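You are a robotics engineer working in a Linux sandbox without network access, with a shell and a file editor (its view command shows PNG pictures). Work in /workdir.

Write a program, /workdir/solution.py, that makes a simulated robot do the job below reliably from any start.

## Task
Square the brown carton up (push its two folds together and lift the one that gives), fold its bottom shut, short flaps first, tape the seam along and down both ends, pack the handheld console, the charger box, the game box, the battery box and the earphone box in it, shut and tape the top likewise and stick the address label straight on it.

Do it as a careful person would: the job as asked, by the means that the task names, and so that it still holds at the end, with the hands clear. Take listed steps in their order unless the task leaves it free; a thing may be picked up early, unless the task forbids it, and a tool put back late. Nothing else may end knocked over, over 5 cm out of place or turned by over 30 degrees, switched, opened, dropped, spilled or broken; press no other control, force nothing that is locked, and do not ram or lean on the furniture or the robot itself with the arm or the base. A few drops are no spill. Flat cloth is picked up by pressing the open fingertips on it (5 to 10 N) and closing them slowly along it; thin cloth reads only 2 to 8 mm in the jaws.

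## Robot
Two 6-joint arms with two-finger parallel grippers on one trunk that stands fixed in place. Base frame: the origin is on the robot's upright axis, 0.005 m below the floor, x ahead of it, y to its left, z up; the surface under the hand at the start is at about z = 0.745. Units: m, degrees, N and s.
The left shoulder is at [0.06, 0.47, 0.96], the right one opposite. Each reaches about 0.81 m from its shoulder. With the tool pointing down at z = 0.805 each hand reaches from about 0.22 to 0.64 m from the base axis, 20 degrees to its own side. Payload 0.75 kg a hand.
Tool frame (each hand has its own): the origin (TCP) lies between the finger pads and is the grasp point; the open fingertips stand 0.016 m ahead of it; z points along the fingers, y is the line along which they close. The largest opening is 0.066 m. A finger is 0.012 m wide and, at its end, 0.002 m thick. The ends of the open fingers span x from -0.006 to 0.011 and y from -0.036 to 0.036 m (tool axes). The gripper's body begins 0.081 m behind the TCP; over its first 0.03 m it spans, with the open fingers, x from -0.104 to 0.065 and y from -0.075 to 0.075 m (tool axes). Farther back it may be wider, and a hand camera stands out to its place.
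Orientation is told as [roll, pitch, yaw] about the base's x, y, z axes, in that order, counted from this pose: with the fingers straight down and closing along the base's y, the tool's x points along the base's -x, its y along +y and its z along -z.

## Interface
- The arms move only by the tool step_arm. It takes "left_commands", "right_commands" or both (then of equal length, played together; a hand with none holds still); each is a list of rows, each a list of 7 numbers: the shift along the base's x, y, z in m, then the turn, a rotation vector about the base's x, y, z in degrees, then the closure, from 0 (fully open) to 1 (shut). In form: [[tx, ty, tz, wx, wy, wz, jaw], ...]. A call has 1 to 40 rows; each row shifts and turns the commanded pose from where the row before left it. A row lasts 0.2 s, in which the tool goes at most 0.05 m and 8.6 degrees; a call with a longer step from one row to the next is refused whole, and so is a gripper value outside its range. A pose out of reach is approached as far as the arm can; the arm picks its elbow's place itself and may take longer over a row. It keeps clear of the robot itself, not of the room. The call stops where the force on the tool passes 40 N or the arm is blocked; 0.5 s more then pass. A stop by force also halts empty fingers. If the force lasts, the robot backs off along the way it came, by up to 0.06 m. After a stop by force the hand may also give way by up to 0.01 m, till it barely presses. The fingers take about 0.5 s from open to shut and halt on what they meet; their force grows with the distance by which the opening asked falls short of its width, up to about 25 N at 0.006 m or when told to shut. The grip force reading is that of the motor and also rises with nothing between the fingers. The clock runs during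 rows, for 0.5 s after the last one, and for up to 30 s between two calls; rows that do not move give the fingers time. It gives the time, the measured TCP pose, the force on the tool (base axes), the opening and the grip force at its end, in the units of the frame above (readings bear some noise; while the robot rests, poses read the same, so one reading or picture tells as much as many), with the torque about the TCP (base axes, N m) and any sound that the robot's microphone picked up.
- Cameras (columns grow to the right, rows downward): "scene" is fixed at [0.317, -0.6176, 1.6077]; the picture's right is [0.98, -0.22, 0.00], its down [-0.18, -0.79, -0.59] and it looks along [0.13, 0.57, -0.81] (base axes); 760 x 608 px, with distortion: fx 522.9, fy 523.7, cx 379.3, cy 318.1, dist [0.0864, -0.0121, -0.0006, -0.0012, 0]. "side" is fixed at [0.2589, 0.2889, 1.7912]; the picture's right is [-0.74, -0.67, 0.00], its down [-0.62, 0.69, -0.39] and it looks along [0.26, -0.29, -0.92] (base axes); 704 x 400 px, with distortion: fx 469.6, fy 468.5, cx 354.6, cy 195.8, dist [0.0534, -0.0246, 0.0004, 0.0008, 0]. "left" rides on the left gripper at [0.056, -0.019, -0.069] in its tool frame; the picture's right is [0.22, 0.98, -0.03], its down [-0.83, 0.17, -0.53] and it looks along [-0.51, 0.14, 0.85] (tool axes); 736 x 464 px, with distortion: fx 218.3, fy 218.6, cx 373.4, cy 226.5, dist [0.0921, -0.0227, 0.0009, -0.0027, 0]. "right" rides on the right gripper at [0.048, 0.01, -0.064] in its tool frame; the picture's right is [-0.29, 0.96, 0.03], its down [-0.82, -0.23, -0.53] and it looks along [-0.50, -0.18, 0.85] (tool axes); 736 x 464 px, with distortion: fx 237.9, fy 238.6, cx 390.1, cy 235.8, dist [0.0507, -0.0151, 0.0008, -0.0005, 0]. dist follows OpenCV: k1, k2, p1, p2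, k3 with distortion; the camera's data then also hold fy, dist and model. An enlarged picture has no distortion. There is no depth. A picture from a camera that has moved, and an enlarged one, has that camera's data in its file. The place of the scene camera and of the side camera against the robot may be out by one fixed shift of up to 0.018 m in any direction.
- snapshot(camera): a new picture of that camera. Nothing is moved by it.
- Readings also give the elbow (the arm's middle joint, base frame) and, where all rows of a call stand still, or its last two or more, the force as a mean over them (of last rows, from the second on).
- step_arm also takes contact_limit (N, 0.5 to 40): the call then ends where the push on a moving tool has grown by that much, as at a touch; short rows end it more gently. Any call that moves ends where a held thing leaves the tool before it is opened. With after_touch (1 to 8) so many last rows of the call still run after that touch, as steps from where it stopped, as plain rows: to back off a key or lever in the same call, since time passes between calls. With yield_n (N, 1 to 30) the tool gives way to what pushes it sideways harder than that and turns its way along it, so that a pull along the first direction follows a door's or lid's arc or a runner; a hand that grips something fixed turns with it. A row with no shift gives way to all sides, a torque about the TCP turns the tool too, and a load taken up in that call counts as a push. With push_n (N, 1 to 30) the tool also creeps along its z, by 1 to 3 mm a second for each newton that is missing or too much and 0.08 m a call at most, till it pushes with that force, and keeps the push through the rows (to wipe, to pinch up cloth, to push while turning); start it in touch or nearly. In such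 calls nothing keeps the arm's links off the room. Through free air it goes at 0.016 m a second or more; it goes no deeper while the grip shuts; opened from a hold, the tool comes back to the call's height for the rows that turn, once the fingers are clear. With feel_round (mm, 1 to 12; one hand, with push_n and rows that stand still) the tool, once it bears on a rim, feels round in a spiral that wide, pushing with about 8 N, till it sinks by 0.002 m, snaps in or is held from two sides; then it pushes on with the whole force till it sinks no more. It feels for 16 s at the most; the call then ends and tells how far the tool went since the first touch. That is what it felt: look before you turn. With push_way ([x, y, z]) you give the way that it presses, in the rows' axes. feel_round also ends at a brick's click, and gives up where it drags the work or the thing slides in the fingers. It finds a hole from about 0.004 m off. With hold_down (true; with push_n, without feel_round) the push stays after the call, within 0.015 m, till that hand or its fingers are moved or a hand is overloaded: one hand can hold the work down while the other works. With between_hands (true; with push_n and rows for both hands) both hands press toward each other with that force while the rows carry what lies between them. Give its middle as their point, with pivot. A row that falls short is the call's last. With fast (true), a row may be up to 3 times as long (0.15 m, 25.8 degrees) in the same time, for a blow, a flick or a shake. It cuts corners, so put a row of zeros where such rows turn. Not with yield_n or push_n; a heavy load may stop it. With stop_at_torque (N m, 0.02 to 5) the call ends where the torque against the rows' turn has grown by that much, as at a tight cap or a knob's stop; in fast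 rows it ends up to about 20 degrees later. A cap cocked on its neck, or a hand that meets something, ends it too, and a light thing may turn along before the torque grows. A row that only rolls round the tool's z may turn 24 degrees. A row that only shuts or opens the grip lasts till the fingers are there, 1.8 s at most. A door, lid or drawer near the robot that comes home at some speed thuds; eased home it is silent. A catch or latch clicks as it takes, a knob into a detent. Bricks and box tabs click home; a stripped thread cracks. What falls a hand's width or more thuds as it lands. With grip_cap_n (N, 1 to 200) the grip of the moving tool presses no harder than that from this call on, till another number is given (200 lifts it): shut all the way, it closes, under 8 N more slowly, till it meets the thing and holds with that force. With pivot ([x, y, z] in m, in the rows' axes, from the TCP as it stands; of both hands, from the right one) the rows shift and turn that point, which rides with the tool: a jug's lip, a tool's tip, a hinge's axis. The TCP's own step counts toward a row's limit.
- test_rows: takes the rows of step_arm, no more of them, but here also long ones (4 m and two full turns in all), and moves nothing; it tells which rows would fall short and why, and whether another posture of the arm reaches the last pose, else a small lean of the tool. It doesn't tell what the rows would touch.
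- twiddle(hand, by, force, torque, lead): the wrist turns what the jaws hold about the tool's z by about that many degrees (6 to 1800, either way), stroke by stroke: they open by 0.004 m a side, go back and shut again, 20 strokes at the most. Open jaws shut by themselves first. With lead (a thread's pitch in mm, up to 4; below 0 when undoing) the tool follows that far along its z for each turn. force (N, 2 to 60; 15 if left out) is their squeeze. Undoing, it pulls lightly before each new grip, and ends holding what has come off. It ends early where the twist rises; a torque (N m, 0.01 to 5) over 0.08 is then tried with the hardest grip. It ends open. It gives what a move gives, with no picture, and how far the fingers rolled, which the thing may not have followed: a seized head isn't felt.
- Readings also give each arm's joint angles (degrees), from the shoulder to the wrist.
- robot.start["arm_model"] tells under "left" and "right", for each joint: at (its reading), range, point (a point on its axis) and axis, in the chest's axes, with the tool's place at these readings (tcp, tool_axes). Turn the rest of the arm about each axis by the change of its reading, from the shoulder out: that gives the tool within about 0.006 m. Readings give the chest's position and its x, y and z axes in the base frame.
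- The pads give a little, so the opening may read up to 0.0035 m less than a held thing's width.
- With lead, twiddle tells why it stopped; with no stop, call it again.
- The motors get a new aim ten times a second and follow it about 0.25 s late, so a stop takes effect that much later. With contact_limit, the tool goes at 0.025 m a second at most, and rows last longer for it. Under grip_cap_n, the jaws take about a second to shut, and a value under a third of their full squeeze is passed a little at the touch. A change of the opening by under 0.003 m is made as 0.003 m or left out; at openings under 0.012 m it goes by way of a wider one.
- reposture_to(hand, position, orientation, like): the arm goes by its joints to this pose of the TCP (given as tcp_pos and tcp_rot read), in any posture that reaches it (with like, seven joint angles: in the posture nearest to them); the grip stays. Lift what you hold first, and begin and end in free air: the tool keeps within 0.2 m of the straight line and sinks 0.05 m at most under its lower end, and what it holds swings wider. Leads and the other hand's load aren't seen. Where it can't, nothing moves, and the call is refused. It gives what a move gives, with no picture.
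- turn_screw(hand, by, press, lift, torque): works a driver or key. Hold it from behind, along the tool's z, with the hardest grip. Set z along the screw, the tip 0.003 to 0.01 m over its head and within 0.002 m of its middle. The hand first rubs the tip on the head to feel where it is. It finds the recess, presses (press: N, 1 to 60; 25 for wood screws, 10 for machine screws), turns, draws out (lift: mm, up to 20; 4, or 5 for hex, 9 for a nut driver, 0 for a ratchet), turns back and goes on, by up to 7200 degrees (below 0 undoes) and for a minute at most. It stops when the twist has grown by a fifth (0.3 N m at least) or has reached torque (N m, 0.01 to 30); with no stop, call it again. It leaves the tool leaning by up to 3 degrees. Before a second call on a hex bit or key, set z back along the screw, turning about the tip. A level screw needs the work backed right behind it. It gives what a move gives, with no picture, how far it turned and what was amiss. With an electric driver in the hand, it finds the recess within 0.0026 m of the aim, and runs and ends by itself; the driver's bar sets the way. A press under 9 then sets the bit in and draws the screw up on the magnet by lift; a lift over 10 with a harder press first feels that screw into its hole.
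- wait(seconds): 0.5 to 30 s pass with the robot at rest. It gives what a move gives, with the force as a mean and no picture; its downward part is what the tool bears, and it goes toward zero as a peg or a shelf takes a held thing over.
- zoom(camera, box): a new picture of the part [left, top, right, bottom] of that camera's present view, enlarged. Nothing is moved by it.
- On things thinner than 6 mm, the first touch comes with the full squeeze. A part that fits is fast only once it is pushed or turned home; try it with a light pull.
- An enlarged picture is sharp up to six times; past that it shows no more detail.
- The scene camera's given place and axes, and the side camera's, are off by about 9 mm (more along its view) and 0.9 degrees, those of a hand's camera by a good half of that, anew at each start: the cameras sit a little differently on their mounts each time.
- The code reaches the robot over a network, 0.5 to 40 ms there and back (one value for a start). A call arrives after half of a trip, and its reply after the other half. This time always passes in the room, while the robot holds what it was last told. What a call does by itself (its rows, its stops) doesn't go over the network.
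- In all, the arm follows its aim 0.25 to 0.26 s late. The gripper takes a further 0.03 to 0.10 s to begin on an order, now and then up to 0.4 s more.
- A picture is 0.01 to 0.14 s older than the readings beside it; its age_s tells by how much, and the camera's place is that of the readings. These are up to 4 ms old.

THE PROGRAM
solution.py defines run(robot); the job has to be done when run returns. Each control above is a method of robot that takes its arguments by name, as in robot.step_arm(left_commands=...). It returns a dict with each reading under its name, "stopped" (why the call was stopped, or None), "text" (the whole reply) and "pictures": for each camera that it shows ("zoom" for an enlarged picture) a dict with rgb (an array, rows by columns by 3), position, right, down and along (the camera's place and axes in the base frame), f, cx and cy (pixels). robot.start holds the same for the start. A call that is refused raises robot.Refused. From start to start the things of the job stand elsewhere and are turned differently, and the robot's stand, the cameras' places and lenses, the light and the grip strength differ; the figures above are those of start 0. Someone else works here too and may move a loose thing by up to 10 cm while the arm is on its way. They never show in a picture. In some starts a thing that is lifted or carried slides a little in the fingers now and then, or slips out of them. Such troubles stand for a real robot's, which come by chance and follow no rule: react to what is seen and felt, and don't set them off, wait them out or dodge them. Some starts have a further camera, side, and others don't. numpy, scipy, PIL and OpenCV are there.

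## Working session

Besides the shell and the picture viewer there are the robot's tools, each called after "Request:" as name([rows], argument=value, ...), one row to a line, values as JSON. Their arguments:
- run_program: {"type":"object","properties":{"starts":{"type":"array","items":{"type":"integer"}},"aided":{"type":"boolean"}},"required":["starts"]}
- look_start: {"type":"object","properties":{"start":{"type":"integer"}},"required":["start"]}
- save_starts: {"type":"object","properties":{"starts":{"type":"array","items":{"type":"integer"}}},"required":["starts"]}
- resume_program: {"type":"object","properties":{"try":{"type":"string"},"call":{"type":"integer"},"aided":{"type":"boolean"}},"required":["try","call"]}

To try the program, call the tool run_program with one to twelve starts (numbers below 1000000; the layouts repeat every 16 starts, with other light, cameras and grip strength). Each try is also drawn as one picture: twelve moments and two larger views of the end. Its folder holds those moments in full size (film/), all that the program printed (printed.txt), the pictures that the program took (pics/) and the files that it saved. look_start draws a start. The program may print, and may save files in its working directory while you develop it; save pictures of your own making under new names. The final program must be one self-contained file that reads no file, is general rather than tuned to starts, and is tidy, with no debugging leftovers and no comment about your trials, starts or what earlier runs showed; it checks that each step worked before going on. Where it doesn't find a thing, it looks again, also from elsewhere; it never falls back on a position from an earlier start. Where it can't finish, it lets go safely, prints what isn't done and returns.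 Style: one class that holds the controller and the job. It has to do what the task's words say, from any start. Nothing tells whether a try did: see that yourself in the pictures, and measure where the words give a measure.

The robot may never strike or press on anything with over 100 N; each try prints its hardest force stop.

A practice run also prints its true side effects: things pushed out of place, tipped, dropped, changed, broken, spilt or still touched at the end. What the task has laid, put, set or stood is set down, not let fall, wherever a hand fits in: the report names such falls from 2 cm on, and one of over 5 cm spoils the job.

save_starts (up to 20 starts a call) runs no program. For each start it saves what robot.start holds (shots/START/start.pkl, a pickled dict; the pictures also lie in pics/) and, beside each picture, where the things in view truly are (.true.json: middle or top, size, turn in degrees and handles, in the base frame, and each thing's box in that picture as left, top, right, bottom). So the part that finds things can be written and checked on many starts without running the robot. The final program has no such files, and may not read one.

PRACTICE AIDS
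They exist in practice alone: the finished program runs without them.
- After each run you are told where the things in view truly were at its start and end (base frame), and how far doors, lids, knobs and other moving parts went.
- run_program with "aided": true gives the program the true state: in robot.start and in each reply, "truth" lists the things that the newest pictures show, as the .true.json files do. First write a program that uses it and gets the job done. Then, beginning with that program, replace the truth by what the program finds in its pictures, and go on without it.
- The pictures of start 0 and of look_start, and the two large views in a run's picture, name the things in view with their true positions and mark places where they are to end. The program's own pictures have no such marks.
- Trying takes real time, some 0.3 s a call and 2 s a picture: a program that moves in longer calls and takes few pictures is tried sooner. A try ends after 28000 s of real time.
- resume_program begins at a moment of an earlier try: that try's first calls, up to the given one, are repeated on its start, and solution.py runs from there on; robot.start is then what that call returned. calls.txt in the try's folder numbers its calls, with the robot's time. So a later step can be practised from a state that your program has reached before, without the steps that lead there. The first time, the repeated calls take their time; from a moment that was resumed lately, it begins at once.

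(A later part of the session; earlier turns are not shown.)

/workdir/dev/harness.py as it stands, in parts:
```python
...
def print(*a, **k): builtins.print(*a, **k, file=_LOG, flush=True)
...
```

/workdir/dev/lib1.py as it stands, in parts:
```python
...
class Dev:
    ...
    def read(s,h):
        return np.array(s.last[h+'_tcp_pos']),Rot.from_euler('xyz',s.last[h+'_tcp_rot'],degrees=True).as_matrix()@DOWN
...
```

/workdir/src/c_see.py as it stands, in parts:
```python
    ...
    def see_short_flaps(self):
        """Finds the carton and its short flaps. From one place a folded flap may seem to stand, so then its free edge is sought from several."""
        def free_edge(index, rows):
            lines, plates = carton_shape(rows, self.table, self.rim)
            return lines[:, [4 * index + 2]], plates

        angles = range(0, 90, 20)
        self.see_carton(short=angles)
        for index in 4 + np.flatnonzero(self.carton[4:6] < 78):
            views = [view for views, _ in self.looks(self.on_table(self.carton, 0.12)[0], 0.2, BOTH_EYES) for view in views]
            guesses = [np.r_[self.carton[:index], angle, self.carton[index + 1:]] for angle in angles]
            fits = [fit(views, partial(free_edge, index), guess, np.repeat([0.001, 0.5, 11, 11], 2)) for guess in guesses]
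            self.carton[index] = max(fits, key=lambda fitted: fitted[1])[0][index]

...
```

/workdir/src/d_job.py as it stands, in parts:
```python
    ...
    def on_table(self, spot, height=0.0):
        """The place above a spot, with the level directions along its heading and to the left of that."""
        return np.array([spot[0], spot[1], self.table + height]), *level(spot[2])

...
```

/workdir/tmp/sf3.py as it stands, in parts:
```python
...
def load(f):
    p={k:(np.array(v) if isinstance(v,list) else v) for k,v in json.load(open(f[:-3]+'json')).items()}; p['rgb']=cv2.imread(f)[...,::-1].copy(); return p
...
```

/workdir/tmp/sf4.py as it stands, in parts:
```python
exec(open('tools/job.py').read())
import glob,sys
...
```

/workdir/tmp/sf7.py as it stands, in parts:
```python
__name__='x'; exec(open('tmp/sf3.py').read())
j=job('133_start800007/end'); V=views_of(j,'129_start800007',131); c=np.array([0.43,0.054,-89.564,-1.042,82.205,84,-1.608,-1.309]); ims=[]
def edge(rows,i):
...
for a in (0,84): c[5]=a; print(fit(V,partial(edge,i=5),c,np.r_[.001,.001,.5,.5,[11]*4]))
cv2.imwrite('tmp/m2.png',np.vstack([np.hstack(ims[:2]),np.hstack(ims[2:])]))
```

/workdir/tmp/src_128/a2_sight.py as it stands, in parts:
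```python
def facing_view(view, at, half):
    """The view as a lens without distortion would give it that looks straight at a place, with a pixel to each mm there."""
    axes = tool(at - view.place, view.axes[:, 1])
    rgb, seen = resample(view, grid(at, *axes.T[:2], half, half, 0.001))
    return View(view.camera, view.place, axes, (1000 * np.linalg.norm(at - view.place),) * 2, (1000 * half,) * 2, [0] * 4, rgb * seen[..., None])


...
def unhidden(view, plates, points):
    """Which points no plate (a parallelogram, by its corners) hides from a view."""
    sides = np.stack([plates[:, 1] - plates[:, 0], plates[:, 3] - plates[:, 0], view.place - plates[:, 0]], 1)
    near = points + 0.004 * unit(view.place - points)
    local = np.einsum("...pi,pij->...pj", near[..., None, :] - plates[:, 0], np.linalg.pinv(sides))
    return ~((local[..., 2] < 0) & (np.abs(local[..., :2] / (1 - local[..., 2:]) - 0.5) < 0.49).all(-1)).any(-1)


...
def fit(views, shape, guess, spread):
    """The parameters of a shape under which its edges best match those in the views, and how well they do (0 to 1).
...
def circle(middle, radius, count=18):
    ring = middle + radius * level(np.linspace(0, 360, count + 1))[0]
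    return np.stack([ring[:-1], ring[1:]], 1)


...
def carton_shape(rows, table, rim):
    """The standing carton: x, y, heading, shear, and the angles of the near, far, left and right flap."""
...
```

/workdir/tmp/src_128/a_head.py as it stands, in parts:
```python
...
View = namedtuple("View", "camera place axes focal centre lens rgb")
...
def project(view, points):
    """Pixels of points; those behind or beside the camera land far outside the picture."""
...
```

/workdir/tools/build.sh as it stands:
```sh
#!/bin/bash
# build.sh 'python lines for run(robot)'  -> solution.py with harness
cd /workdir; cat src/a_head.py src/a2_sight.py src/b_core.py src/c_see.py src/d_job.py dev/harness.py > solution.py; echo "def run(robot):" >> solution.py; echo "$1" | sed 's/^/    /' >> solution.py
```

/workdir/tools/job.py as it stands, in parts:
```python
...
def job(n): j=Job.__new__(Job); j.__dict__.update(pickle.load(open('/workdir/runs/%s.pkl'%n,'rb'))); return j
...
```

```bash
cd /workdir && cp tmp/solution_128.py solution.py; cat runs/135_start800007/log.txt | cut -c1-200
```

```text
  carton [430, 55, -90, -3, -4, 59, -1, 1] err [9, -3, -1, -1, -4, 59, 1, 1] [0.2, 0.21, 0.19, 0.19, 0.18, 0.19, 0.21, 0.21, 0.21, 0.22, 0.2] #14
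  edge [430, 55, -90, -3, -5, 0, -1, 1] err [9, -3, -1, -1, -5, 0, 1, 1] [0.18, 0.01, 0.06, 0.06, 0.1, 0.23, 0.03, 0.02, 0.08, 0.09] #20
  carton [433, 54, -89, -2, 81, 6, -1, 2] err [9, -2, -1, 0, -3, -79, 0, 2] [0.26, 0.24, 0.25, 0.24, 0.24, 0.26, 0.26, 0.26, 0.26, 0.26, 0.26] #21
  edge [433, 54, -89, -2, 82, 74, -1, 2] err [9, -2, -1, 0, -3, -10, 0, 2] [0.07, 0.06, 0.16, 0.03, 0.54, 0.22, 0.2, 0.23, 0.17, 0.28] #27
  carton [398, -57, -39, -1, 82, 84, -8, 1] err [5, -2, -1, 1, -3, 0, -7, 2] [0.21] #28
```

```bash
cd /workdir && cat > tmp/sf8.py <<'E'
exec(open('tools/job.py').read())
def loadv(f):
    d=pickle.load(open(f,'rb')); return d,[View(*v)._replace(rgb=cv2.imdecode(v[6],1)) for v in d['views']]
j=job('133_start800007/end')
def edge(i,rows):
    l,p=carton_shape(rows,j.table,j.rim); return l[:,[4*i+2]],p
for ns in ((18,19,20),(25,26,27)):
    V=[]
    for n in ns: d,v=loadv('runs/135_start800007/look_%03d_short1.pkl'%n); V+=v
    c=d['state']['carton'].copy()
    for sp in ([.001,.5,11,11],[.003,1.5,11,11]):
        for i in (4,5): print(ns,sp,i,[(int(f[0][i]),round(float(f[1]),2)) for f in (fit(V,partial(edge,i),np.r_[c[:i],a,c[i+1:]],np.repeat(sp,2)) for a in range(0,90,20))])
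ims=[]
for v in V:
    w=facing_view(v,j.on_table(c,j.rim)[0],.16); im=cv2.resize(w.rgb,(330,330))[...,::-1].copy(); k=330/len(w.rgb)
    c[4:6]=84; l,p=edge(5,c[None]); P=np.linspace(*l[0,0],7); sh=unhidden(w,p[0],P)
    for q,s in zip(project(w,P),sh): cv2.circle(im,tuple((q*k).astype(int).tolist()),2 if s else 1,(0,255,0),1)
    ims.append(im)
cv2.imwrite('tmp/m2.png',np.vstack([np.hstack(ims[i:i+3]) for i in (0,3,6)]))
E
python3 tmp/sf8.py; grep -n "^ROUNDS" src/*.py; sed -n 1,31p src/a2_sight.py | grep -A16 "def edge_fields"
```

```text
(18, 19, 20) [0.001, 0.5, 11, 11] 4 [(-4, 0.19), (29, -0.0), (40, 0.07), (58, 0.06), (88, 0.1)]
(18, 19, 20) [0.001, 0.5, 11, 11] 5 [(0, 0.23), (25, 0.03), (29, 0.02), (58, 0.08), (77, 0.09)]
(18, 19, 20) [0.003, 1.5, 11, 11] 4 [(-2, 0.22), (17, 0.01), (40, 0.08), (57, 0.06), (88, 0.12)]
(18, 19, 20) [0.003, 1.5, 11, 11] 5 [(0, 0.23), (26, 0.04), (29, 0.03), (70, 0.07), (79, 0.09)]
(25, 26, 27) [0.001, 0.5, 11, 11] 4 [(0, 0.02), (31, 0.08), (39, 0.17), (57, 0.05), (81, 0.64)]
(25, 26, 27) [0.001, 0.5, 11, 11] 5 [(5, 0.22), (31, 0.2), (32, 0.23), (71, 0.17), (74, 0.28)]
(25, 26, 27) [0.003, 1.5, 11, 11] 4 [(11, 0.12), (31, 0.12), (39, 0.17), (71, 0.09), (81, 0.58)]
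(25, 26, 27) [0.003, 1.5, 11, 11] 5 [(3, 0.22), (9, 0.21), (34, 0.26), (71, 0.28), (81, 0.42)]
src/a_head.py:62:ROUNDS = [(7, 8, 40), (7, 6, 30), (7, 5, 30), (3, 4, 20), (3, 3, 12), (3, 3, 8), (3, 2, 6), (1, 2, 4), (1, 1, 2), (1, 1, 1), (1, 0.5, 1), (1, 0.5, 1)]
def edge_fields(view):
    """For each of the blurs, how clearly an edge runs through each pixel, as a complex number at twice the edge's angle."""
    logs = np.log(cv2.GaussianBlur(view.rgb.astype(np.float32), None, 1) + 15)
    logs += 1.5 * (logs - logs.mean(2, keepdims=True))
    slope = cv2.Sobel(logs, -1, 0, 1) - 1j * cv2.Sobel(logs, -1, 1, 0)
    field = (slope ** 2).mean(2) / ((np.abs(slope) ** 2).mean(2) + FAINT ** 2)
    field *= cv2.erode(view.rgb.any(2).astype(np.uint8), np.ones((11, 11)), borderValue=0)
    field = np.dstack([field.real, field.imag])
    fields = {blur: np.hypot(blur, 1.5) / 1.5 * (cv2.GaussianBlur(field, None, blur) - cv2.blur(field, (6 * blur + 13,) * 2)) for blur in BLURS}
    return {blur: np.pad(field[1:-1, 1:-1] @ np.complex64([1, 1j]), 1) for blur, field in fields.items()}


def unhidden(view, plates, points):
    """Which points no plate (a parallelogram, by its corners) hides from a view."""
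    sides = np.stack([plates[:, 1] - plates[:, 0], plates[:, 3] - plates[:, 0], view.place - plates[:, 0]], 1)
    near = points + 0.004 * unit(view.place - points)
    local = np.einsum("...pi,pij->...pj", near[..., None, :] - plates[:, 0], np.linalg.pinv(sides))
```

View /workdir/tmp/m2.png

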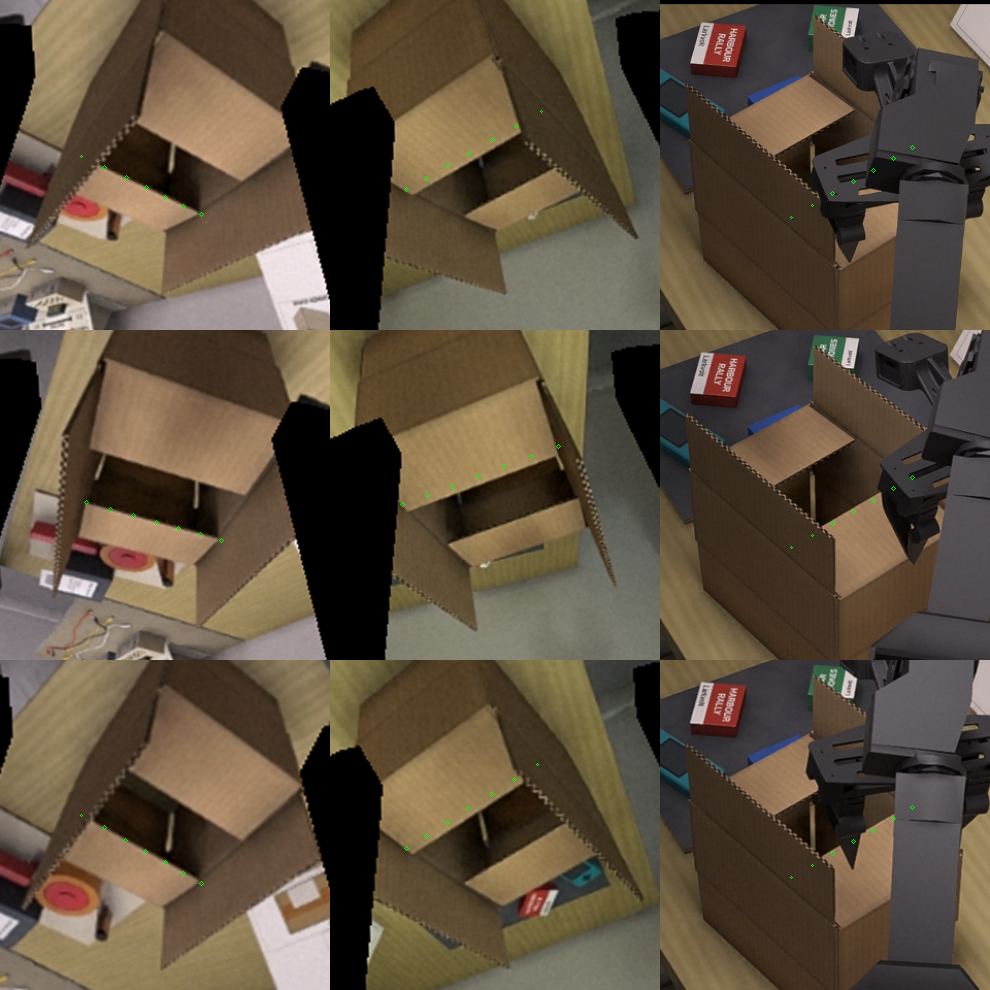

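```bash
cd /workdir && sed -i 's/np.repeat(\[0.001, 0.5, 11, 11\], 2)/np.repeat([0.003, 1.5, 11, 11], 2)/' src/c_see.py && grep -c "0.003, 1.5, 11, 11" src/c_see.py && tools/dd.sh 'open|pack|tape' 12 6 9 11 2>&1 | tail -20; tools/build.sh "robot.start['pictures'].pop('side'); s=Aided(robot); print(s.fixed); drive(s,chain(s),None,None,[])"
```

```text
1
12: open lz=46@15 rq3=51@15
12: tape1 61:rbodyC7@25% 75:rT114@8% 87:rT112@100% rq3=51@100 rq5=20@80
12: pack lq3=44@209 llim=8@188 lz=18@202
12: tape2 244:rT114@8% 245:rT113@3% 256:rT113@100% 257:rT113@9% 259:rT112@10% rq5=19@253 rlim=6@243 rz=11@234
6: open lz=46@15
6: tape1 55:rbodyC8@30% 88:rbodyC3@36% rq5=16@55
6: pack lq3=44@178 llim=7@165
6: tape2 206:rbodyC9@45% 239:rbodyC6@23% rq5=16@208 rlim=8@215 rz=24@230
9: open 15:lbodyI6@100% 17:lbodyI7@3% lz=46@15
9: tape1 72f:lfingC0@4% rq5=18@70
9: pack lq3=44@181 llim=7@165
9: tape2 rq5=17@221 rlim=9@215 rz=26@230
11: open lz=46@15
11: tape1 61:rbodyC8@25% rq5=18@84 rz=48@65
11: pack lq3=45@197 llim=7@182
11: tape2 222:rbodyF10@100% 223:rbodyF10@6% 253:rbodyF10@100% 254:rbodyF10@8% 255:rbodyF11@3% rq5=16@237 rlim=8@231 rz=2@222
```

Request:
run_program(starts=[720000,720003,720004,720005,720007,720010,720011,720012], aided=true)

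```text
start 720000: the program ran to its end; ended at 1078 s after 567 calls; force stops 0; side effects: none; picture: runs/136_start720000/film.png
truly, at the start (base frame, m): brown carton middle [0.402, 0.073, 0.747], turned -82.0 degrees; handheld console middle [0.537, 0.358, 0.763], turned -112.0 degrees; brown carton inside top [0.358, 0.066, 0.824], turned -82.0 degrees; charger box middle [0.614, 0.282, 0.771], turned 17.0 degrees; game box middle [0.645, 0.417, 0.763], turned -106.0 degrees; battery box middle [0.71, 0.265, 0.764], turned -159.0 degrees; earphone box middle [0.721, 0.377, 0.767], turned 164.0 degrees; address label middle [0.314, -0.424, 0.828], turned -101.0 degrees; brown carton back bottom flap middle [0.334, -0.088, 0.756], turned to 0.0 degrees (shut 90.0, open 0.0); brown carton back wall middle [0.422, -0.076, 0.756], turned to 178.0 degrees (shut 90.0, open 0.0); brown carton front bottom flap middle [0.314, 0.06, 0.747], turned to 0.0 degrees (shut 90.0, open 0.0); brown carton back top flap middle [0.51, -0.064, 0.756], turned to 0.0 degrees (shut 90.0, open 0.0); brown carton left bottom flap middle [0.313, 0.096, 0.754], turned to 0.0 degrees (shut 90.0, open 0.0); brown carton left wall middle [0.397, 0.107, 0.754], turned to 2.0 degrees (shut 90.0, open 0.0); brown carton front top flap middle [0.49, 0.085, 0.747], turned to 0.0 degrees (shut 90.0, open 0.0); brown carton left top flap middle [0.481, 0.119, 0.754], turned to 0.0 degrees (shut 90.0, open 0.0)
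truly, at the end (base frame, m): brown carton middle [0.515, 0.039, 0.798], turned -67.0 degrees; handheld console middle [0.421, 0.073, 0.762], turned -157.0 degrees; brown carton inside top [0.445, 0.009, 0.753], turned -67.0 degrees; charger box middle [0.419, -0.01, 0.766], turned 23.0 degrees; game box middle [0.497, -0.047, 0.762], turned 20.0 degrees; battery box middle [0.478, 0.024, 0.759], turned -158.0 degrees; earphone box middle [0.477, 0.024, 0.783], turned 22.0 degrees; address label middle [0.419, -0.006, 0.85], turned -157.0 degrees; brown carton left top flap middle [0.416, 0.077, 0.844], turned to 89.9 degrees (shut 90.0, open 0.0); brown carton left wall middle [0.401, 0.112, 0.798], turned to 89.6 degrees (shut 90.0, open 0.0); brown carton back top flap middle [0.41, -0.007, 0.848], turned to 90.3 degrees (shut 90.0, open 0.0); brown carton front top flap middle [0.48, 0.025, 0.848], turned to 90.2 degrees (shut 90.0, open 0.0); brown carton back wall middle [0.374, -0.022, 0.798], turned to 90.4 degrees (shut 90.0, open 0.0); brown carton left bottom flap middle [0.416, 0.077, 0.751], turned to 89.7 degrees (shut 90.0, open 0.0); brown carton right top flap middle [0.474, -0.059, 0.844], turned to 89.9 degrees (shut 90.0, open 0.0); label feeder middle [0.339, -0.427, 0.791], turned -103.0 degrees
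truly, parts that move: brown carton back bottom flap turns from 90 (shut) to 0 (open) degrees: 0 at the start, -2.9 to 90.3 on the way, 90 at the end; brown carton back wall turns from 90 (shut) to 0 (open) degrees: 178 at the start, 45 to 178 on the way, 90.4 at the end; brown carton front bottom flap turns from 90 (shut) to 0 (open) degrees: 0 at the start, 0 to 90.3 on the way, 90 at the end; brown carton back top flap turns from 90 (shut) to 0 (open) degrees: 0 at the start, -105.3 to 90.3 on the way, 90.3 at the end; brown carton left bottom flap turns from 90 (shut) to 0 (open) degrees: 0 at the start, 0 to 141.4 on the way, 89.7 at the end; brown carton left wall turns from 90 (shut) to 0 (open) degrees: 2 at the start, 2 to 90.8 on the way, 89.6 at the end; brown carton front top flap turns from 90 (shut) to 0 (open) degrees: 0 at the start, -106.6 to 90.3 on the way, 90.2 at the end; brown carton left top flap turns from 90 (shut) to 0 (open) degrees: 0 at the start, 0 to 141.2 on the way, 89.9 at the end

start 720003: the program ran to its end; ended at 1014 s after 530 calls; force stops 0; side effects: game box was let fall 2 cm into its place; picture: runs/136_start720003/film.png
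truly, at the start (base frame, m): handheld console middle [0.553, 0.242, 0.767], turned 154.0 degrees; brown carton inside top [0.444, 0.053, 0.827], turned -101.0 degrees; charger box middle [0.659, 0.319, 0.773], turned -67.0 degrees; game box middle [0.548, 0.349, 0.766], turned -35.0 degrees; battery box middle [0.68, 0.433, 0.767], turned 139.0 degrees; earphone box middle [0.575, 0.471, 0.769], turned -85.0 degrees; address label middle [0.291, -0.361, 0.832], turned -104.0 degrees; brown carton back bottom flap middle [0.371, -0.086, 0.76], turned to 0.0 degrees (shut 90.0, open 0.0); brown carton front bottom flap middle [0.4, 0.061, 0.751], turned to 0.0 degrees (shut 90.0, open 0.0); brown carton right bottom flap middle [0.368, -0.121, 0.753], turned to -0.0 degrees (shut 90.0, open 0.0); brown carton left bottom flap middle [0.411, 0.095, 0.757], turned to 0.0 degrees (shut 90.0, open 0.0); brown carton back wall middle [0.458, -0.103, 0.76], turned to 178.0 degrees (shut 90.0, open 0.0); brown carton left wall middle [0.494, 0.078, 0.757], turned to 2.0 degrees (shut 90.0, open 0.0); brown carton back top flap middle [0.545, -0.12, 0.76], turned to 0.0 degrees (shut 90.0, open 0.0); red tape gun middle [0.376, -0.261, 0.786], turned -14.0 degrees; brown carton right top flap middle [0.535, -0.154, 0.753], turned to -0.0 degrees (shut 90.0, open 0.0)
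truly, at the end (base frame, m): brown carton middle [0.507, 0.036, 0.801], turned -68.0 degrees; handheld console middle [0.411, 0.072, 0.766], turned -157.0 degrees; brown carton inside top [0.436, 0.007, 0.757], turned -68.0 degrees; charger box middle [0.406, -0.014, 0.769], turned 22.0 degrees; game box middle [0.495, -0.048, 0.765], turned 19.0 degrees; battery box middle [0.473, 0.022, 0.762], turned -158.0 degrees; earphone box middle [0.473, 0.021, 0.784], turned -68.0 degrees; address label middle [0.411, -0.002, 0.854], turned -157.0 degrees; brown carton left top flap middle [0.408, 0.075, 0.848], turned to 90.0 degrees (shut 90.0, open 0.0); brown carton left wall middle [0.394, 0.11, 0.801], turned to 89.5 degrees (shut 90.0, open 0.0); brown carton back top flap middle [0.4, -0.009, 0.852], turned to 90.3 degrees (shut 90.0, open 0.0); brown carton front top flap middle [0.471, 0.022, 0.852], turned to 90.2 degrees (shut 90.0, open 0.0); brown carton left bottom flap middle [0.408, 0.075, 0.754], turned to 89.7 degrees (shut 90.0, open 0.0); brown carton back wall middle [0.365, -0.023, 0.801], turned to 90.5 degrees (shut 90.0, open 0.0); brown carton right top flap middle [0.463, -0.062, 0.848], turned to 90.0 degrees (shut 90.0, open 0.0); label feeder middle [0.315, -0.367, 0.794], turned -104.0 degrees
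truly, parts that move: brown carton back bottom flap turns from 90 (shut) to 0 (open) degrees: 0 at the start, -2.8 to 90.3 on the way, 90 at the end; brown carton front bottom flap turns from 90 (shut) to 0 (open) degrees: 0 at the start, -1.5 to 90.3 on the way, 90 at the end; brown carton right bottom flap turns from 90 (shut) to 0 (open) degrees: -0 at the start, -0 to 140.6 on the way, 89.7 at the end; brown carton left bottom flap turns from 90 (shut) to 0 (open) degrees: 0 at the start, 0 to 141.1 on the way, 89.7 at the end; brown carton back wall turns from 90 (shut) to 0 (open) degrees: 178 at the start, 45 to 178 on the way, 90.5 at the end; brown carton left wall turns from 90 (shut) to 0 (open) degrees: 2 at the start, 2 to 89.5 on the way, 89.5 at the end; brown carton back top flap turns from 90 (shut) to 0 (open) degrees: 0 at the start, -104.7 to 90.3 on the way, 90.3 at the end; brown carton right top flap turns from 90 (shut) to 0 (open) degrees: -0 at the start, -0 to 140.8 on the way, 90 at the end

start 720004: the program ran to its end; ended at 1028 s after 536 calls; force stops 0; side effects: none; picture: runs/136_start720004/film.png
truly, at the start (base frame, m): handheld console middle [0.514, 0.368, 0.766], turned 40.0 degrees; brown carton inside top [0.451, 0.042, 0.827], turned -118.0 degrees; charger box middle [0.584, 0.288, 0.772], turned -168.0 degrees; game box middle [0.631, 0.424, 0.765], turned -134.0 degrees; battery box middle [0.688, 0.3, 0.766], turned 154.0 degrees; earphone box middle [0.73, 0.36, 0.769], turned 10.0 degrees; address label middle [0.354, -0.453, 0.831], turned -106.0 degrees; brown carton back bottom flap middle [0.341, -0.069, 0.759], turned to 0.0 degrees (shut 90.0, open 0.0); brown carton right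 bottom flap middle [0.327, -0.101, 0.753], turned to -0.0 degrees (shut 90.0, open 0.0); brown carton left bottom flap middle [0.432, 0.092, 0.756], turned to 0.0 degrees (shut 90.0, open 0.0); brown carton back wall middle [0.419, -0.111, 0.759], turned to 178.0 degrees (shut 90.0, open 0.0); brown carton front bottom flap middle [0.412, 0.063, 0.75], turned to 0.0 degrees (shut 90.0, open 0.0); brown carton right wall middle [0.402, -0.142, 0.753], turned to 2.0 degrees (shut 90.0, open 0.0); brown carton left wall middle [0.507, 0.052, 0.756], turned to 2.0 degrees (shut 90.0, open 0.0); black job board middle [0.634, 0.358, 0.752], turned -109.0 degrees; brown carton back top flap middle [0.497, -0.153, 0.759], turned to 0.0 degrees (shut 90.0, open 0.0)
truly, at the end (base frame, m): brown carton middle [0.509, 0.036, 0.801], turned -67.0 degrees; handheld console middle [0.414, 0.07, 0.765], turned 21.0 degrees; brown carton inside top [0.438, 0.007, 0.756], turned -67.0 degrees; charger box middle [0.414, -0.011, 0.768], turned -158.0 degrees; game box middle [0.491, -0.047, 0.764], turned 20.0 degrees; battery box middle [0.477, 0.023, 0.786], turned -158.0 degrees; earphone box middle [0.478, 0.023, 0.764], turned 22.0 degrees; address label middle [0.415, -0.002, 0.853], turned -158.0 degrees; brown carton left top flap middle [0.411, 0.074, 0.847], turned to 90.0 degrees (shut 90.0, open 0.0); brown carton left wall middle [0.396, 0.109, 0.801], turned to 89.5 degrees (shut 90.0, open 0.0); brown carton back top flap middle [0.403, -0.009, 0.851], turned to 90.3 degrees (shut 90.0, open 0.0); brown carton front top flap middle [0.474, 0.022, 0.851], turned to 90.2 degrees (shut 90.0, open 0.0); brown carton left bottom flap middle [0.411, 0.074, 0.754], turned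 to 89.7 degrees (shut 90.0, open 0.0); brown carton back wall middle [0.368, -0.024, 0.801], turned to 90.5 degrees (shut 90.0, open 0.0); brown carton right top flap middle [0.467, -0.062, 0.847], turned to 90.0 degrees (shut 90.0, open 0.0); brown carton back bottom flap middle [0.403, -0.009, 0.75], turned to 90.0 degrees (shut 90.0, open 0.0)
truly, parts that move: brown carton back bottom flap turns from 90 (shut) to 0 (open) degrees: 0 at the start, -3 to 90.3 on the way, 90 at the end; brown carton right bottom flap turns from 90 (shut) to 0 (open) degrees: -0 at the start, -0 to 140.6 on the way, 89.7 at the end; brown carton left bottom flap turns from 90 (shut) to 0 (open) degrees: 0 at the start, 0 to 141 on the way, 89.7 at the end; brown carton back wall turns from 90 (shut) to 0 (open) degrees: 178 at the start, 45 to 178 on the way, 90.5 at the end; brown carton front bottom flap turns from 90 (shut) to 0 (open) degrees: 0 at the start, 0 to 90.3 on the way, 90 at the end; brown carton right wall turns from 90 (shut) to 0 (open) degrees: 2 at the start, 2 to 135 on the way, 89.5 at the end; brown carton left wall turns from 90 (shut) to 0 (open) degrees: 2 at the start, 2 to 89.9 on the way, 89.5 at the end; brown carton back top flap turns from 90 (shut) to 0 (open) degrees: 0 at the start, -105.4 to 90.3 on the way, 90.3 at the end

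start 720005: the program ran to its end; ended at 1343 s after 696 calls; force stops 0; side effects: none; picture: runs/136_start720005/film.png
truly, at the start (base frame, m): brown carton middle [0.47, 0.054, 0.746], turned -92.0 degrees; handheld console middle [0.485, 0.475, 0.762], turned 163.0 degrees; brown carton inside top [0.425, 0.056, 0.823], turned -92.0 degrees; charger box middle [0.451, 0.376, 0.769], turned 103.0 degrees; game box middle [0.564, 0.378, 0.761], turned 110.0 degrees; battery box middle [0.482, 0.258, 0.762], turned -174.0 degrees; earphone box middle [0.586, 0.277, 0.765], turned -155.0 degrees; address label middle [0.418, -0.393, 0.828], turned -88.0 degrees; brown carton back bottom flap middle [0.377, -0.093, 0.755], turned to 0.0 degrees (shut 90.0, open 0.0); brown carton right bottom flap middle [0.379, -0.128, 0.749], turned to -0.0 degrees (shut 90.0, open 0.0); brown carton back wall middle [0.465, -0.096, 0.755], turned to 178.0 degrees (shut 90.0, open 0.0); brown carton front bottom flap middle [0.381, 0.057, 0.746], turned to 0.0 degrees (shut 90.0, open 0.0); brown carton right wall middle [0.464, -0.131, 0.749], turned to 2.0 degrees (shut 90.0, open 0.0); brown carton left bottom flap middle [0.386, 0.092, 0.753], turned to 0.0 degrees (shut 90.0, open 0.0); black job board middle [0.541, 0.367, 0.748], turned -172.0 degrees; brown carton left wall middle [0.471, 0.089, 0.753], turned to 2.0 degrees (shut 90.0, open 0.0)
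truly, at the end (base frame, m): brown carton middle [0.515, 0.041, 0.797], turned -67.0 degrees; handheld console middle [0.416, 0.073, 0.762], turned -159.0 degrees; brown carton inside top [0.444, 0.011, 0.752], turned -67.0 degrees; charger box middle [0.42, -0.012, 0.764], turned -157.0 degrees; game box middle [0.501, -0.043, 0.76], turned -159.0 degrees; battery box middle [0.479, 0.026, 0.758], turned 23.0 degrees; earphone box middle [0.482, 0.026, 0.78], turned -157.0 degrees; address label middle [0.421, -0.009, 0.849], turned -157.0 degrees; brown carton left top flap middle [0.416, 0.078, 0.844], turned to 90.0 degrees (shut 90.0, open 0.0); brown carton left wall middle [0.4, 0.113, 0.797], turned to 89.4 degrees (shut 90.0, open 0.0); brown carton back top flap middle [0.409, -0.005, 0.847], turned to 90.3 degrees (shut 90.0, open 0.0); brown carton front top flap middle [0.479, 0.026, 0.847], turned to 90.2 degrees (shut 90.0, open 0.0); brown carton left bottom flap middle [0.416, 0.078, 0.75], turned to 89.7 degrees (shut 90.0, open 0.0); brown carton back wall middle [0.373, -0.02, 0.797], turned to 90.6 degrees (shut 90.0, open 0.0); brown carton right top flap middle [0.472, -0.058, 0.844], turned to 90.0 degrees (shut 90.0, open 0.0); brown carton back bottom flap middle [0.409, -0.005, 0.746], turned to 90.0 degrees (shut 90.0, open 0.0)
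truly, parts that move: brown carton back bottom flap turns from 90 (shut) to 0 (open) degrees: 0 at the start, -2.4 to 90.3 on the way, 90 at the end; brown carton right bottom flap turns from 90 (shut) to 0 (open) degrees: -0 at the start, -1.3 to 141 on the way, 89.7 at the end; brown carton back wall turns from 90 (shut) to 0 (open) degrees: 178 at the start, 45 to 178 on the way, 90.6 at the end; brown carton front bottom flap turns from 90 (shut) to 0 (open) degrees: 0 at the start, -1.5 to 90.3 on the way, 90 at the end; brown carton right wall turns from 90 (shut) to 0 (open) degrees: 2 at the start, 2 to 135 on the way, 89.4 at the end; brown carton left bottom flap turns from 90 (shut) to 0 (open) degrees: 0 at the start, 0 to 141.8 on the way, 89.7 at the end; brown carton left wall turns from 90 (shut) to 0 (open) degrees: 2 at the start, 2 to 89.5 on the way, 89.4 at the end; brown carton back top flap turns from 90 (shut) to 0 (open) degrees: 0 at the start, -103.4 to 90.3 on the way, 90.3 at the end

start 720007: the program ran to its end; ended at 987 s after 516 calls; force stops 0; side effects: none; picture: runs/136_start720007/film.png
truly, at the start (base frame, m): handheld console middle [0.452, 0.36, 0.757], turned -81.0 degrees; brown carton inside top [0.466, 0.079, 0.818], turned -101.0 degrees; charger box middle [0.537, 0.267, 0.765], turned -8.0 degrees; game box middle [0.545, 0.402, 0.757], turned -137.0 degrees; battery box middle [0.629, 0.257, 0.758], turned 106.0 degrees; earphone box middle [0.669, 0.34, 0.761], turned 43.0 degrees; address label middle [0.345, -0.392, 0.823], turned -92.0 degrees; brown carton back bottom flap middle [0.393, -0.059, 0.751], turned to 0.0 degrees (shut 90.0, open 0.0); brown carton right bottom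 flap middle [0.39, -0.094, 0.744], turned to -0.0 degrees (shut 90.0, open 0.0); brown carton front bottom flap middle [0.423, 0.088, 0.742], turned to 0.0 degrees (shut 90.0, open 0.0); brown carton back wall middle [0.48, -0.077, 0.751], turned to 178.0 degrees (shut 90.0, open 0.0); brown carton right wall middle [0.473, -0.111, 0.744], turned to 2.0 degrees (shut 90.0, open 0.0); brown carton left bottom flap middle [0.433, 0.122, 0.748], turned to 0.0 degrees (shut 90.0, open 0.0); brown carton left wall middle [0.517, 0.105, 0.748], turned to 2.0 degrees (shut 90.0, open 0.0); brown carton back top flap middle [0.567, -0.094, 0.751], turned to 0.0 degrees (shut 90.0, open 0.0); brown carton right top flap middle [0.557, -0.128, 0.744], turned to -0.0 degrees (shut 90.0, open 0.0)
truly, at the end (base frame, m): brown carton middle [0.505, 0.042, 0.792], turned -66.0 degrees; handheld console middle [0.407, 0.074, 0.756], turned 22.0 degrees; charger box middle [0.412, -0.006, 0.761], turned 24.0 degrees; game box middle [0.492, -0.043, 0.756], turned -159.0 degrees; earphone box middle [0.47, 0.026, 0.778], turned 113.0 degrees; address label middle [0.411, -0.002, 0.845], turned -157.0 degrees; brown carton left top flap middle [0.406, 0.078, 0.839], turned to 90.0 degrees (shut 90.0, open 0.0); brown carton left wall middle [0.39, 0.113, 0.792], turned to 89.4 degrees (shut 90.0, open 0.0); brown carton back top flap middle [0.4, -0.006, 0.843], turned to 90.3 degrees (shut 90.0, open 0.0); brown carton front top flap middle [0.47, 0.026, 0.843], turned to 90.2 degrees (shut 90.0, open 0.0); brown carton left bottom flap middle [0.406, 0.078, 0.745], turned to 89.7 degrees (shut 90.0, open 0.0); brown carton back wall middle [0.365, -0.021, 0.792], turned to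 90.6 degrees (shut 90.0, open 0.0); brown carton right top flap middle [0.464, -0.057, 0.839], turned to 90.0 degrees (shut 90.0, open 0.0); brown carton back bottom flap middle [0.4, -0.006, 0.742], turned to 90.0 degrees (shut 90.0, open 0.0); brown carton front bottom flap middle [0.47, 0.026, 0.742], turned to 90.0 degrees (shut 90.0, open 0.0); label feeder middle [0.371, -0.393, 0.785], turned -92.0 degrees
truly, parts that move: brown carton back bottom flap turns from 90 (shut) to 0 (open) degrees: 0 at the start, -2.6 to 90.3 on the way, 90 at the end; brown carton right bottom flap turns from 90 (shut) to 0 (open) degrees: -0 at the start, -0 to 140.8 on the way, 89.7 at the end; brown carton front bottom flap turns from 90 (shut) to 0 (open) degrees: 0 at the start, -0.3 to 90.3 on the way, 90 at the end; brown carton back wall turns from 90 (shut) to 0 (open) degrees: 178 at the start, 45 to 178 on the way, 90.6 at the end; brown carton right wall turns from 90 (shut) to 0 (open) degrees: 2 at the start, 2 to 135 on the way, 89.4 at the end; brown carton left bottom flap turns from 90 (shut) to 0 (open) degrees: 0 at the start, 0 to 141.7 on the way, 89.7 at the end; brown carton left wall turns from 90 (shut) to 0 (open) degrees: 2 at the start, 2 to 89.7 on the way, 89.4 at the end; brown carton back top flap turns from 90 (shut) to 0 (open) degrees: 0 at the start, -105 to 90.3 on the way, 90.3 at the end

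start 720010: the program ran to its end; ended at 1013 s after 524 calls; force stops 0; side effects: none; picture: runs/136_start720010/film.png
truly, at the start (base frame, m): handheld console middle [0.703, 0.539, 0.754], turned -83.0 degrees; brown carton inside top [0.438, 0.246, 0.815], turned -99.0 degrees; charger box middle [0.607, 0.56, 0.762], turned -162.0 degrees; game box middle [0.619, 0.462, 0.754], turned -46.0 degrees; battery box middle [0.524, 0.571, 0.755], turned 179.0 degrees; earphone box middle [0.496, 0.478, 0.758], turned 45.0 degrees; address label middle [0.408, -0.381, 0.82], turned -86.0 degrees; brown carton right bottom flap middle [0.371, 0.069, 0.741], turned to -0.0 degrees (shut 90.0, open 0.0); brown carton back bottom flap middle [0.372, 0.105, 0.748], turned to 0.0 degrees (shut 90.0, open 0.0); brown carton right wall middle [0.454, 0.057, 0.741], turned to 2.0 degrees (shut 90.0, open 0.0); brown carton back wall middle [0.46, 0.092, 0.748], turned to 178.0 degrees (shut 90.0, open 0.0); brown carton front bottom flap middle [0.394, 0.253, 0.738], turned to 0.0 degrees (shut 90.0, open 0.0); brown carton right top flap middle [0.539, 0.044, 0.741], turned to -0.0 degrees (shut 90.0, open 0.0); brown carton left bottom flap middle [0.403, 0.287, 0.745], turned to 0.0 degrees (shut 90.0, open 0.0); brown carton back top flap middle [0.548, 0.078, 0.748], turned to 0.0 degrees (shut 90.0, open 0.0); black job board middle [0.588, 0.506, 0.741], turned 84.0 degrees
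truly, at the end (base frame, m): brown carton middle [0.513, 0.04, 0.789], turned -67.0 degrees; handheld console middle [0.411, 0.077, 0.754], turned 20.0 degrees; charger box middle [0.414, -0.011, 0.758], turned -158.0 degrees; game box middle [0.499, -0.046, 0.753], turned 19.0 degrees; battery box middle [0.48, 0.021, 0.75], turned -158.0 degrees; earphone box middle [0.478, 0.021, 0.774], turned 112.0 degrees; address label middle [0.419, -0.004, 0.842], turned -158.0 degrees; brown carton left top flap middle [0.415, 0.077, 0.836], turned to 90.0 degrees (shut 90.0, open 0.0); brown carton left wall middle [0.399, 0.112, 0.789], turned to 88.9 degrees (shut 90.0, open 0.0); brown carton back top flap middle [0.407, -0.007, 0.84], turned to 90.3 degrees (shut 90.0, open 0.0); brown carton front top flap middle [0.478, 0.025, 0.84], turned to 90.2 degrees (shut 90.0, open 0.0); brown carton back wall middle [0.372, -0.022, 0.789], turned to 91.1 degrees (shut 90.0, open 0.0); brown carton left bottom flap middle [0.415, 0.077, 0.742], turned to 89.7 degrees (shut 90.0, open 0.0); brown carton right top flap middle [0.47, -0.059, 0.836], turned to 90.0 degrees (shut 90.0, open 0.0); brown carton back bottom flap middle [0.407, -0.007, 0.738], turned to 90.0 degrees (shut 90.0, open 0.0); brown carton front bottom flap middle [0.478, 0.025, 0.738], turned to 90.0 degrees (shut 90.0, open 0.0)
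truly, parts that move: brown carton right bottom flap turns from 90 (shut) to 0 (open) degrees: -0 at the start, -0 to 141.1 on the way, 89.7 at the end; brown carton back bottom flap turns from 90 (shut) to 0 (open) degrees: 0 at the start, -2.6 to 90.3 on the way, 90 at the end; brown carton right wall turns from 90 (shut) to 0 (open) degrees: 2 at the start, 2 to 135 on the way, 88.9 at the end; brown carton back wall turns from 90 (shut) to 0 (open) degrees: 178 at the start, 45 to 178 on the way, 91.1 at the end; brown carton front bottom flap turns from 90 (shut) to 0 (open) degrees: 0 at the start, 0 to 90.3 on the way, 90 at the end; brown carton right top flap turns from 90 (shut) to 0 (open) degrees: -0 at the start, -0 to 141.4 on the way, 90 at the end; brown carton left bottom flap turns from 90 (shut) to 0 (open) degrees: 0 at the start, 0 to 141.2 on the way, 89.7 at the end; brown carton back top flap turns from 90 (shut) to 0 (open) degrees: 0 at the start, -103.3 to 90.3 on the way, 90.3 at the end

start 720011: the program ran to its end; ended at 956 s after 496 calls; force stops 1, the hardest at 40 N; side effects: pk label is still touched; picture: runs/136_start720011/film.png
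truly, at the start (base frame, m): brown carton middle [0.381, 0.1, 0.736], turned -90.0 degrees; handheld console middle [0.709, 0.311, 0.752], turned -112.0 degrees; brown carton inside top [0.336, 0.1, 0.813], turned -90.0 degrees; charger box middle [0.627, 0.412, 0.758], turned 138.0 degrees; game box middle [0.57, 0.315, 0.751], turned 171.0 degrees; battery box middle [0.541, 0.457, 0.752], turned 16.0 degrees; earphone box middle [0.489, 0.376, 0.755], turned -109.0 degrees; address label middle [0.339, -0.36, 0.818], turned -92.0 degrees; brown carton back bottom flap middle [0.291, -0.05, 0.745], turned to 0.0 degrees (shut 90.0, open 0.0); brown carton left bottom flap middle [0.296, 0.135, 0.743], turned to 0.0 degrees (shut 90.0, open 0.0); brown carton back wall middle [0.38, -0.05, 0.745], turned to 178.0 degrees (shut 90.0, open 0.0); brown carton right bottom flap middle [0.295, -0.085, 0.739], turned to -0.0 degrees (shut 90.0, open 0.0); brown carton left wall middle [0.381, 0.135, 0.743], turned to 2.0 degrees (shut 90.0, open 0.0); brown carton right wall middle [0.379, -0.085, 0.739], turned to 2.0 degrees (shut 90.0, open 0.0); brown carton front bottom flap middle [0.292, 0.1, 0.736], turned to 0.0 degrees (shut 90.0, open 0.0); brown carton left top flap middle [0.466, 0.134, 0.743], turned to 0.0 degrees (shut 90.0, open 0.0)
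truly, at the end (base frame, m): brown carton middle [0.514, 0.041, 0.787], turned -67.0 degrees; handheld console middle [0.416, 0.073, 0.751], turned -158.0 degrees; brown carton inside top [0.443, 0.011, 0.742], turned -67.0 degrees; charger box middle [0.416, -0.01, 0.754], turned -157.0 degrees; game box middle [0.501, -0.044, 0.75], turned -159.0 degrees; battery box middle [0.479, 0.023, 0.747], turned 22.0 degrees; earphone box middle [0.476, 0.022, 0.769], turned -68.0 degrees; address label middle [0.477, -0.014, 0.858], turned -130.0 degrees; brown carton back top flap middle [0.408, -0.005, 0.837], turned to 90.2 degrees (shut 90.0, open 0.0); brown carton right top flap middle [0.471, -0.057, 0.834], turned to 90.0 degrees (shut 90.0, open 0.0); brown carton front top flap middle [0.479, 0.026, 0.837], turned to 90.3 degrees (shut 90.0, open 0.0); brown carton left top flap middle [0.415, 0.079, 0.834], turned to 90.0 degrees (shut 90.0, open 0.0); brown carton back wall middle [0.373, -0.02, 0.787], turned to 90.6 degrees (shut 90.0, open 0.0); brown carton right wall middle [0.486, -0.093, 0.787], turned to 89.4 degrees (shut 90.0, open 0.0); brown carton back bottom flap middle [0.408, -0.005, 0.736], turned to 90.0 degrees (shut 90.0, open 0.0); brown carton left wall middle [0.4, 0.114, 0.787], turned to 89.4 degrees (shut 90.0, open 0.0)
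truly, parts that move: brown carton back bottom flap turns from 90 (shut) to 0 (open) degrees: 0 at the start, -2.7 to 90.3 on the way, 90 at the end; brown carton left bottom flap turns from 90 (shut) to 0 (open) degrees: 0 at the start, 0 to 141.8 on the way, 89.7 at the end; brown carton back wall turns from 90 (shut) to 0 (open) degrees: 178 at the start, 45 to 178 on the way, 90.6 at the end; brown carton right bottom flap turns from 90 (shut) to 0 (open) degrees: -0 at the start, -0 to 141 on the way, 89.7 at the end; brown carton left wall turns from 90 (shut) to 0 (open) degrees: 2 at the start, 2 to 89.6 on the way, 89.4 at the end; brown carton right wall turns from 90 (shut) to 0 (open) degrees: 2 at the start, 2 to 135 on the way, 89.4 at the end; brown carton front bottom flap turns from 90 (shut) to 0 (open) degrees: 0 at the start, 0 to 90.3 on the way, 90 at the end; brown carton left top flap turns from 90 (shut) to 0 (open) degrees: 0 at the start, 0 to 141.9 on the way, 90 at the end

start 720012: the program ran to its end; ended at 1027 s after 526 calls; force stops 0; side effects: none; picture: runs/136_start720012/film.png
truly, at the start (base frame, m): brown carton middle [0.41, 0.163, 0.746], turned -71.0 degrees; handheld console middle [0.452, 0.543, 0.762], turned -89.0 degrees; brown carton inside top [0.368, 0.148, 0.822], turned -71.0 degrees; charger box middle [0.362, 0.587, 0.768], turned -131.0 degrees; game box middle [0.354, 0.485, 0.76], turned 161.0 degrees; battery box middle [0.258, 0.606, 0.761], turned -165.0 degrees; earphone box middle [0.245, 0.485, 0.764], turned 23.0 degrees; address label middle [0.408, -0.341, 0.827], turned -72.0 degrees; brown carton back bottom flap middle [0.376, -0.008, 0.755], turned to 0.0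 degrees (shut 90.0, open 0.0); brown carton back wall middle [0.46, 0.021, 0.755], turned to 178.0 degrees (shut 90.0, open 0.0); brown carton front bottom flap middle [0.326, 0.133, 0.746], turned to 0.0 degrees (shut 90.0, open 0.0); brown carton left bottom flap middle [0.318, 0.168, 0.752], turned to 0.0 degrees (shut 90.0, open 0.0); black job board middle [0.349, 0.531, 0.748], turned 93.0 degrees; brown carton left wall middle [0.399, 0.196, 0.752], turned to 2.0 degrees (shut 90.0, open 0.0); brown carton back top flap middle [0.543, 0.05, 0.755], turned to 0.0 degrees (shut 90.0, open 0.0); red tape gun middle [0.435, -0.206, 0.781], turned 7.0 degrees
truly, at the end (base frame, m): brown carton middle [0.511, 0.036, 0.796], turned -68.0 degrees; handheld console middle [0.416, 0.071, 0.761], turned 20.0 degrees; charger box middle [0.412, -0.011, 0.764], turned 21.0 degrees; game box middle [0.496, -0.05, 0.76], turned -160.0 degrees; battery box middle [0.478, 0.018, 0.757], turned -160.0 degrees; earphone box middle [0.477, 0.019, 0.779], turned 23.0 degrees; address label middle [0.414, -0.003, 0.849], turned -159.0 degrees; brown carton left top flap middle [0.413, 0.075, 0.843], turned to 89.9 degrees (shut 90.0, open 0.0); brown carton left wall middle [0.398, 0.11, 0.796], turned to 89.2 degrees (shut 90.0, open 0.0); brown carton back top flap middle [0.405, -0.009, 0.847], turned to 90.2 degrees (shut 90.0, open 0.0); brown carton front top flap middle [0.476, 0.022, 0.847], turned to 90.2 degrees (shut 90.0, open 0.0); brown carton left bottom flap middle [0.413, 0.075, 0.749], turned to 89.7 degrees (shut 90.0, open 0.0); brown carton back wall middle [0.369, -0.023, 0.796], turned to 90.8 degrees (shut 90.0, open 0.0); brown carton right top flap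 middle [0.467, -0.062, 0.843], turned to 89.9 degrees (shut 90.0, open 0.0); brown carton back bottom flap middle [0.405, -0.009, 0.746], turned to 90.0 degrees (shut 90.0, open 0.0); brown carton front bottom flap middle [0.476, 0.022, 0.746], turned to 90.0 degrees (shut 90.0, open 0.0)
truly, parts that move: brown carton back bottom flap turns from 90 (shut) to 0 (open) degrees: 0 at the start, -2.7 to 90.3 on the way, 90 at the end; brown carton back wall turns from 90 (shut) to 0 (open) degrees: 178 at the start, 45 to 178 on the way, 90.8 at the end; brown carton front bottom flap turns from 90 (shut) to 0 (open) degrees: 0 at the start, 0 to 90.3 on the way, 90 at the end; brown carton left bottom flap turns from 90 (shut) to 0 (open) degrees: 0 at the start, 0 to 141.4 on the way, 89.7 at the end; brown carton left wall turns from 90 (shut) to 0 (open) degrees: 2 at the start, 2 to 89.7 on the way, 89.2 at the end; brown carton back top flap turns from 90 (shut) to 0 (open) degrees: 0 at the start, -106 to 90.3 on the way, 90.2 at the end; brown carton left top flap turns from 90 (shut) to 0 (open) degrees: 0 at the start, 0 to 141.3 on the way, 89.9 at the end; brown carton right bottom flap turns from 90 (shut) to 0 (open) degrees: -0 at the start, -0 to 140.8 on the way, 89.8 at the end
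```

```bash
cd /workdir && cp tmp/solution_128.py solution.py; sed -n '/== label/,$p' runs/136_start720011/log.txt | cut -c1-260; grep -E "adjust|wall" runs/136_start720011/log.txt; echo; grep -E "^==|MISHAP|tape " runs/136_start720005/log.txt | cut -c1-150 | tr '\n' '|'; echo; grep -c MISHAP runs/136_*/log.txt; sed -n '/def label_spot/,/def see_label_at/p' src/d_job.py
```

```text
== label call 449 t 872 cpu 66
  carton [445, 9, -68, 2, 90, 90, 78, 75] err [2, -2, -1, 1, 0, 0, -12, -16] [0.35] #85
  label [340, -361, -2, 819] err [1, -1, 0, 1] [0.57] #86
  label [338, -361, -2, 818] err [-1, -1, 0, 0] [0.42] #87
  hanging None [1, -3, -1] [0.25, 0.27, 0.29] #90
  MISHAP 488 the label is not to be seen
   488 l [388, 134, 1083] err [0, 2, 0] F [7, -6, 5] w65.5/0 q3 47 r [311, -318, 1084] err [2, 0, -1] F [2, 1, 0] w66.1/0 q3 99 [0.307, -0.355, 1.031] -57.0 85 [0.966, 1.097]
  hanging [-27.4, 0.7, 0.9] [-113, -351, 101] [0.26, 0.25, 0.25, 0.32] #94
  File "solution.py", line 1487, in stick_label
  File "solution.py", line 605, in fly
  File "solution.py", line 600, in move
  File "solution.py", line 1572, in play
  File "solution.py", line 565, in play
RuntimeError: the arms were stopped: stopped in row 4 (left hand): the force on the tool passed its limit at 40 N (the readings are from after the stop) (hand on the other arm); the commanded pose is 

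   496 l [468, 2, 939] err [0, 0, 0] F [4, -3, -4] w46.4/0 q3 57 r [437, -13, 902] err [0, 0, 0] F [3, 5, -7] w66.1/0 q3 105 [0.477, -0.014, 0.859] -130.0 21 [0.839, 0.878]
adjust 2670 2711 617
  wall [639, 614, -7, 733] boards [[408, -306, 88, 733], [588, 360, 59, 733]] table 735.1 735.0

== survey call 0 t 0 cpu 0|== table call 44 t 50 cpu 17|== open call 72 t 91 cpu 24|== square call 92 t 131 cpu 27|== stand call 102 t 161 cpu 27|== short1 call 113 t 180 cpu 29|== slide1 call 124 t 216 cpu 32|== long1 call 131 t 236 cpu 32|== tape1 call 139 t 258 cpu 36|  clasp the tape gun [21.7, 21.6]|  tape True 9bcddeeeeeeedea...cba ....cccccdcdddc566... #26|== flip call 190 t 372 cpu 40|== splay call 217 t 431 cpu 42|== items call 270 t 579 cpu 56|== pack call 275 t 586 cpu 60|== short2 call 564 t 1038 cpu 125|== slide3 call 575 t 1075 cpu 128|== long2 call 582 t 1095 cpu 128|== tape2 call 590 t 1118 cpu 131|  clasp the tape gun [21.7, 21.6]|  tape True 9b.deeeeeeeedd3...b9a ...bcbccccccccc666... #163|== label call 641 t 1231 cpu 134|== tidy call 693 t 1340 cpu 136|== end call 696 t 1343 cpu 137|
runs/136_start720000/log.txt:1
runs/136_start720003/log.txt:0
runs/136_start720004/log.txt:0
runs/136_start720005/log.txt:0
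runs/136_start720007/log.txt:0
runs/136_start720010/log.txt:0
runs/136_start720011/log.txt:1
runs/136_start720012/log.txt:1
    def label_spot(self):
        return self.carton[:3] - 0.029 * level(self.carton[2])[1]

    def fetch_label(self):
        """Peels the label off its feeder and holds it over its place."""
        self.see_label()
        pitch = np.interp(self.label[0], (0.28, 0.37), (44, 30))
        self.fly(right=[self.at_label(self.label, height, pitch, 0.04, 0) for height in (0.18, 0.12)])
        self.see_label(glance=True)
        self.fly(right=[self.at_label(self.label, height, pitch, 0.04, 0.65) for height in (0.12, 0.083)], speed=0.1)
        self.move(right=self.at_label(self.label, 0.083, pitch), speed=0.04)
        self.grip("right", 1)
        self.move(right=self.at_label(self.label, 0.14, pitch), speed=0.025)
        self.move(right=self.at_label(self.label, 0.26, 30))
        self.fly(right=[self.at_label((0.5, -0.28, -10), 0.26, 25), *[self.at_label(self.label_spot(), height, 6) for height in (0.24, 0.18)]], speed=0.12)

    def see_label_at(self, height, droop):
```

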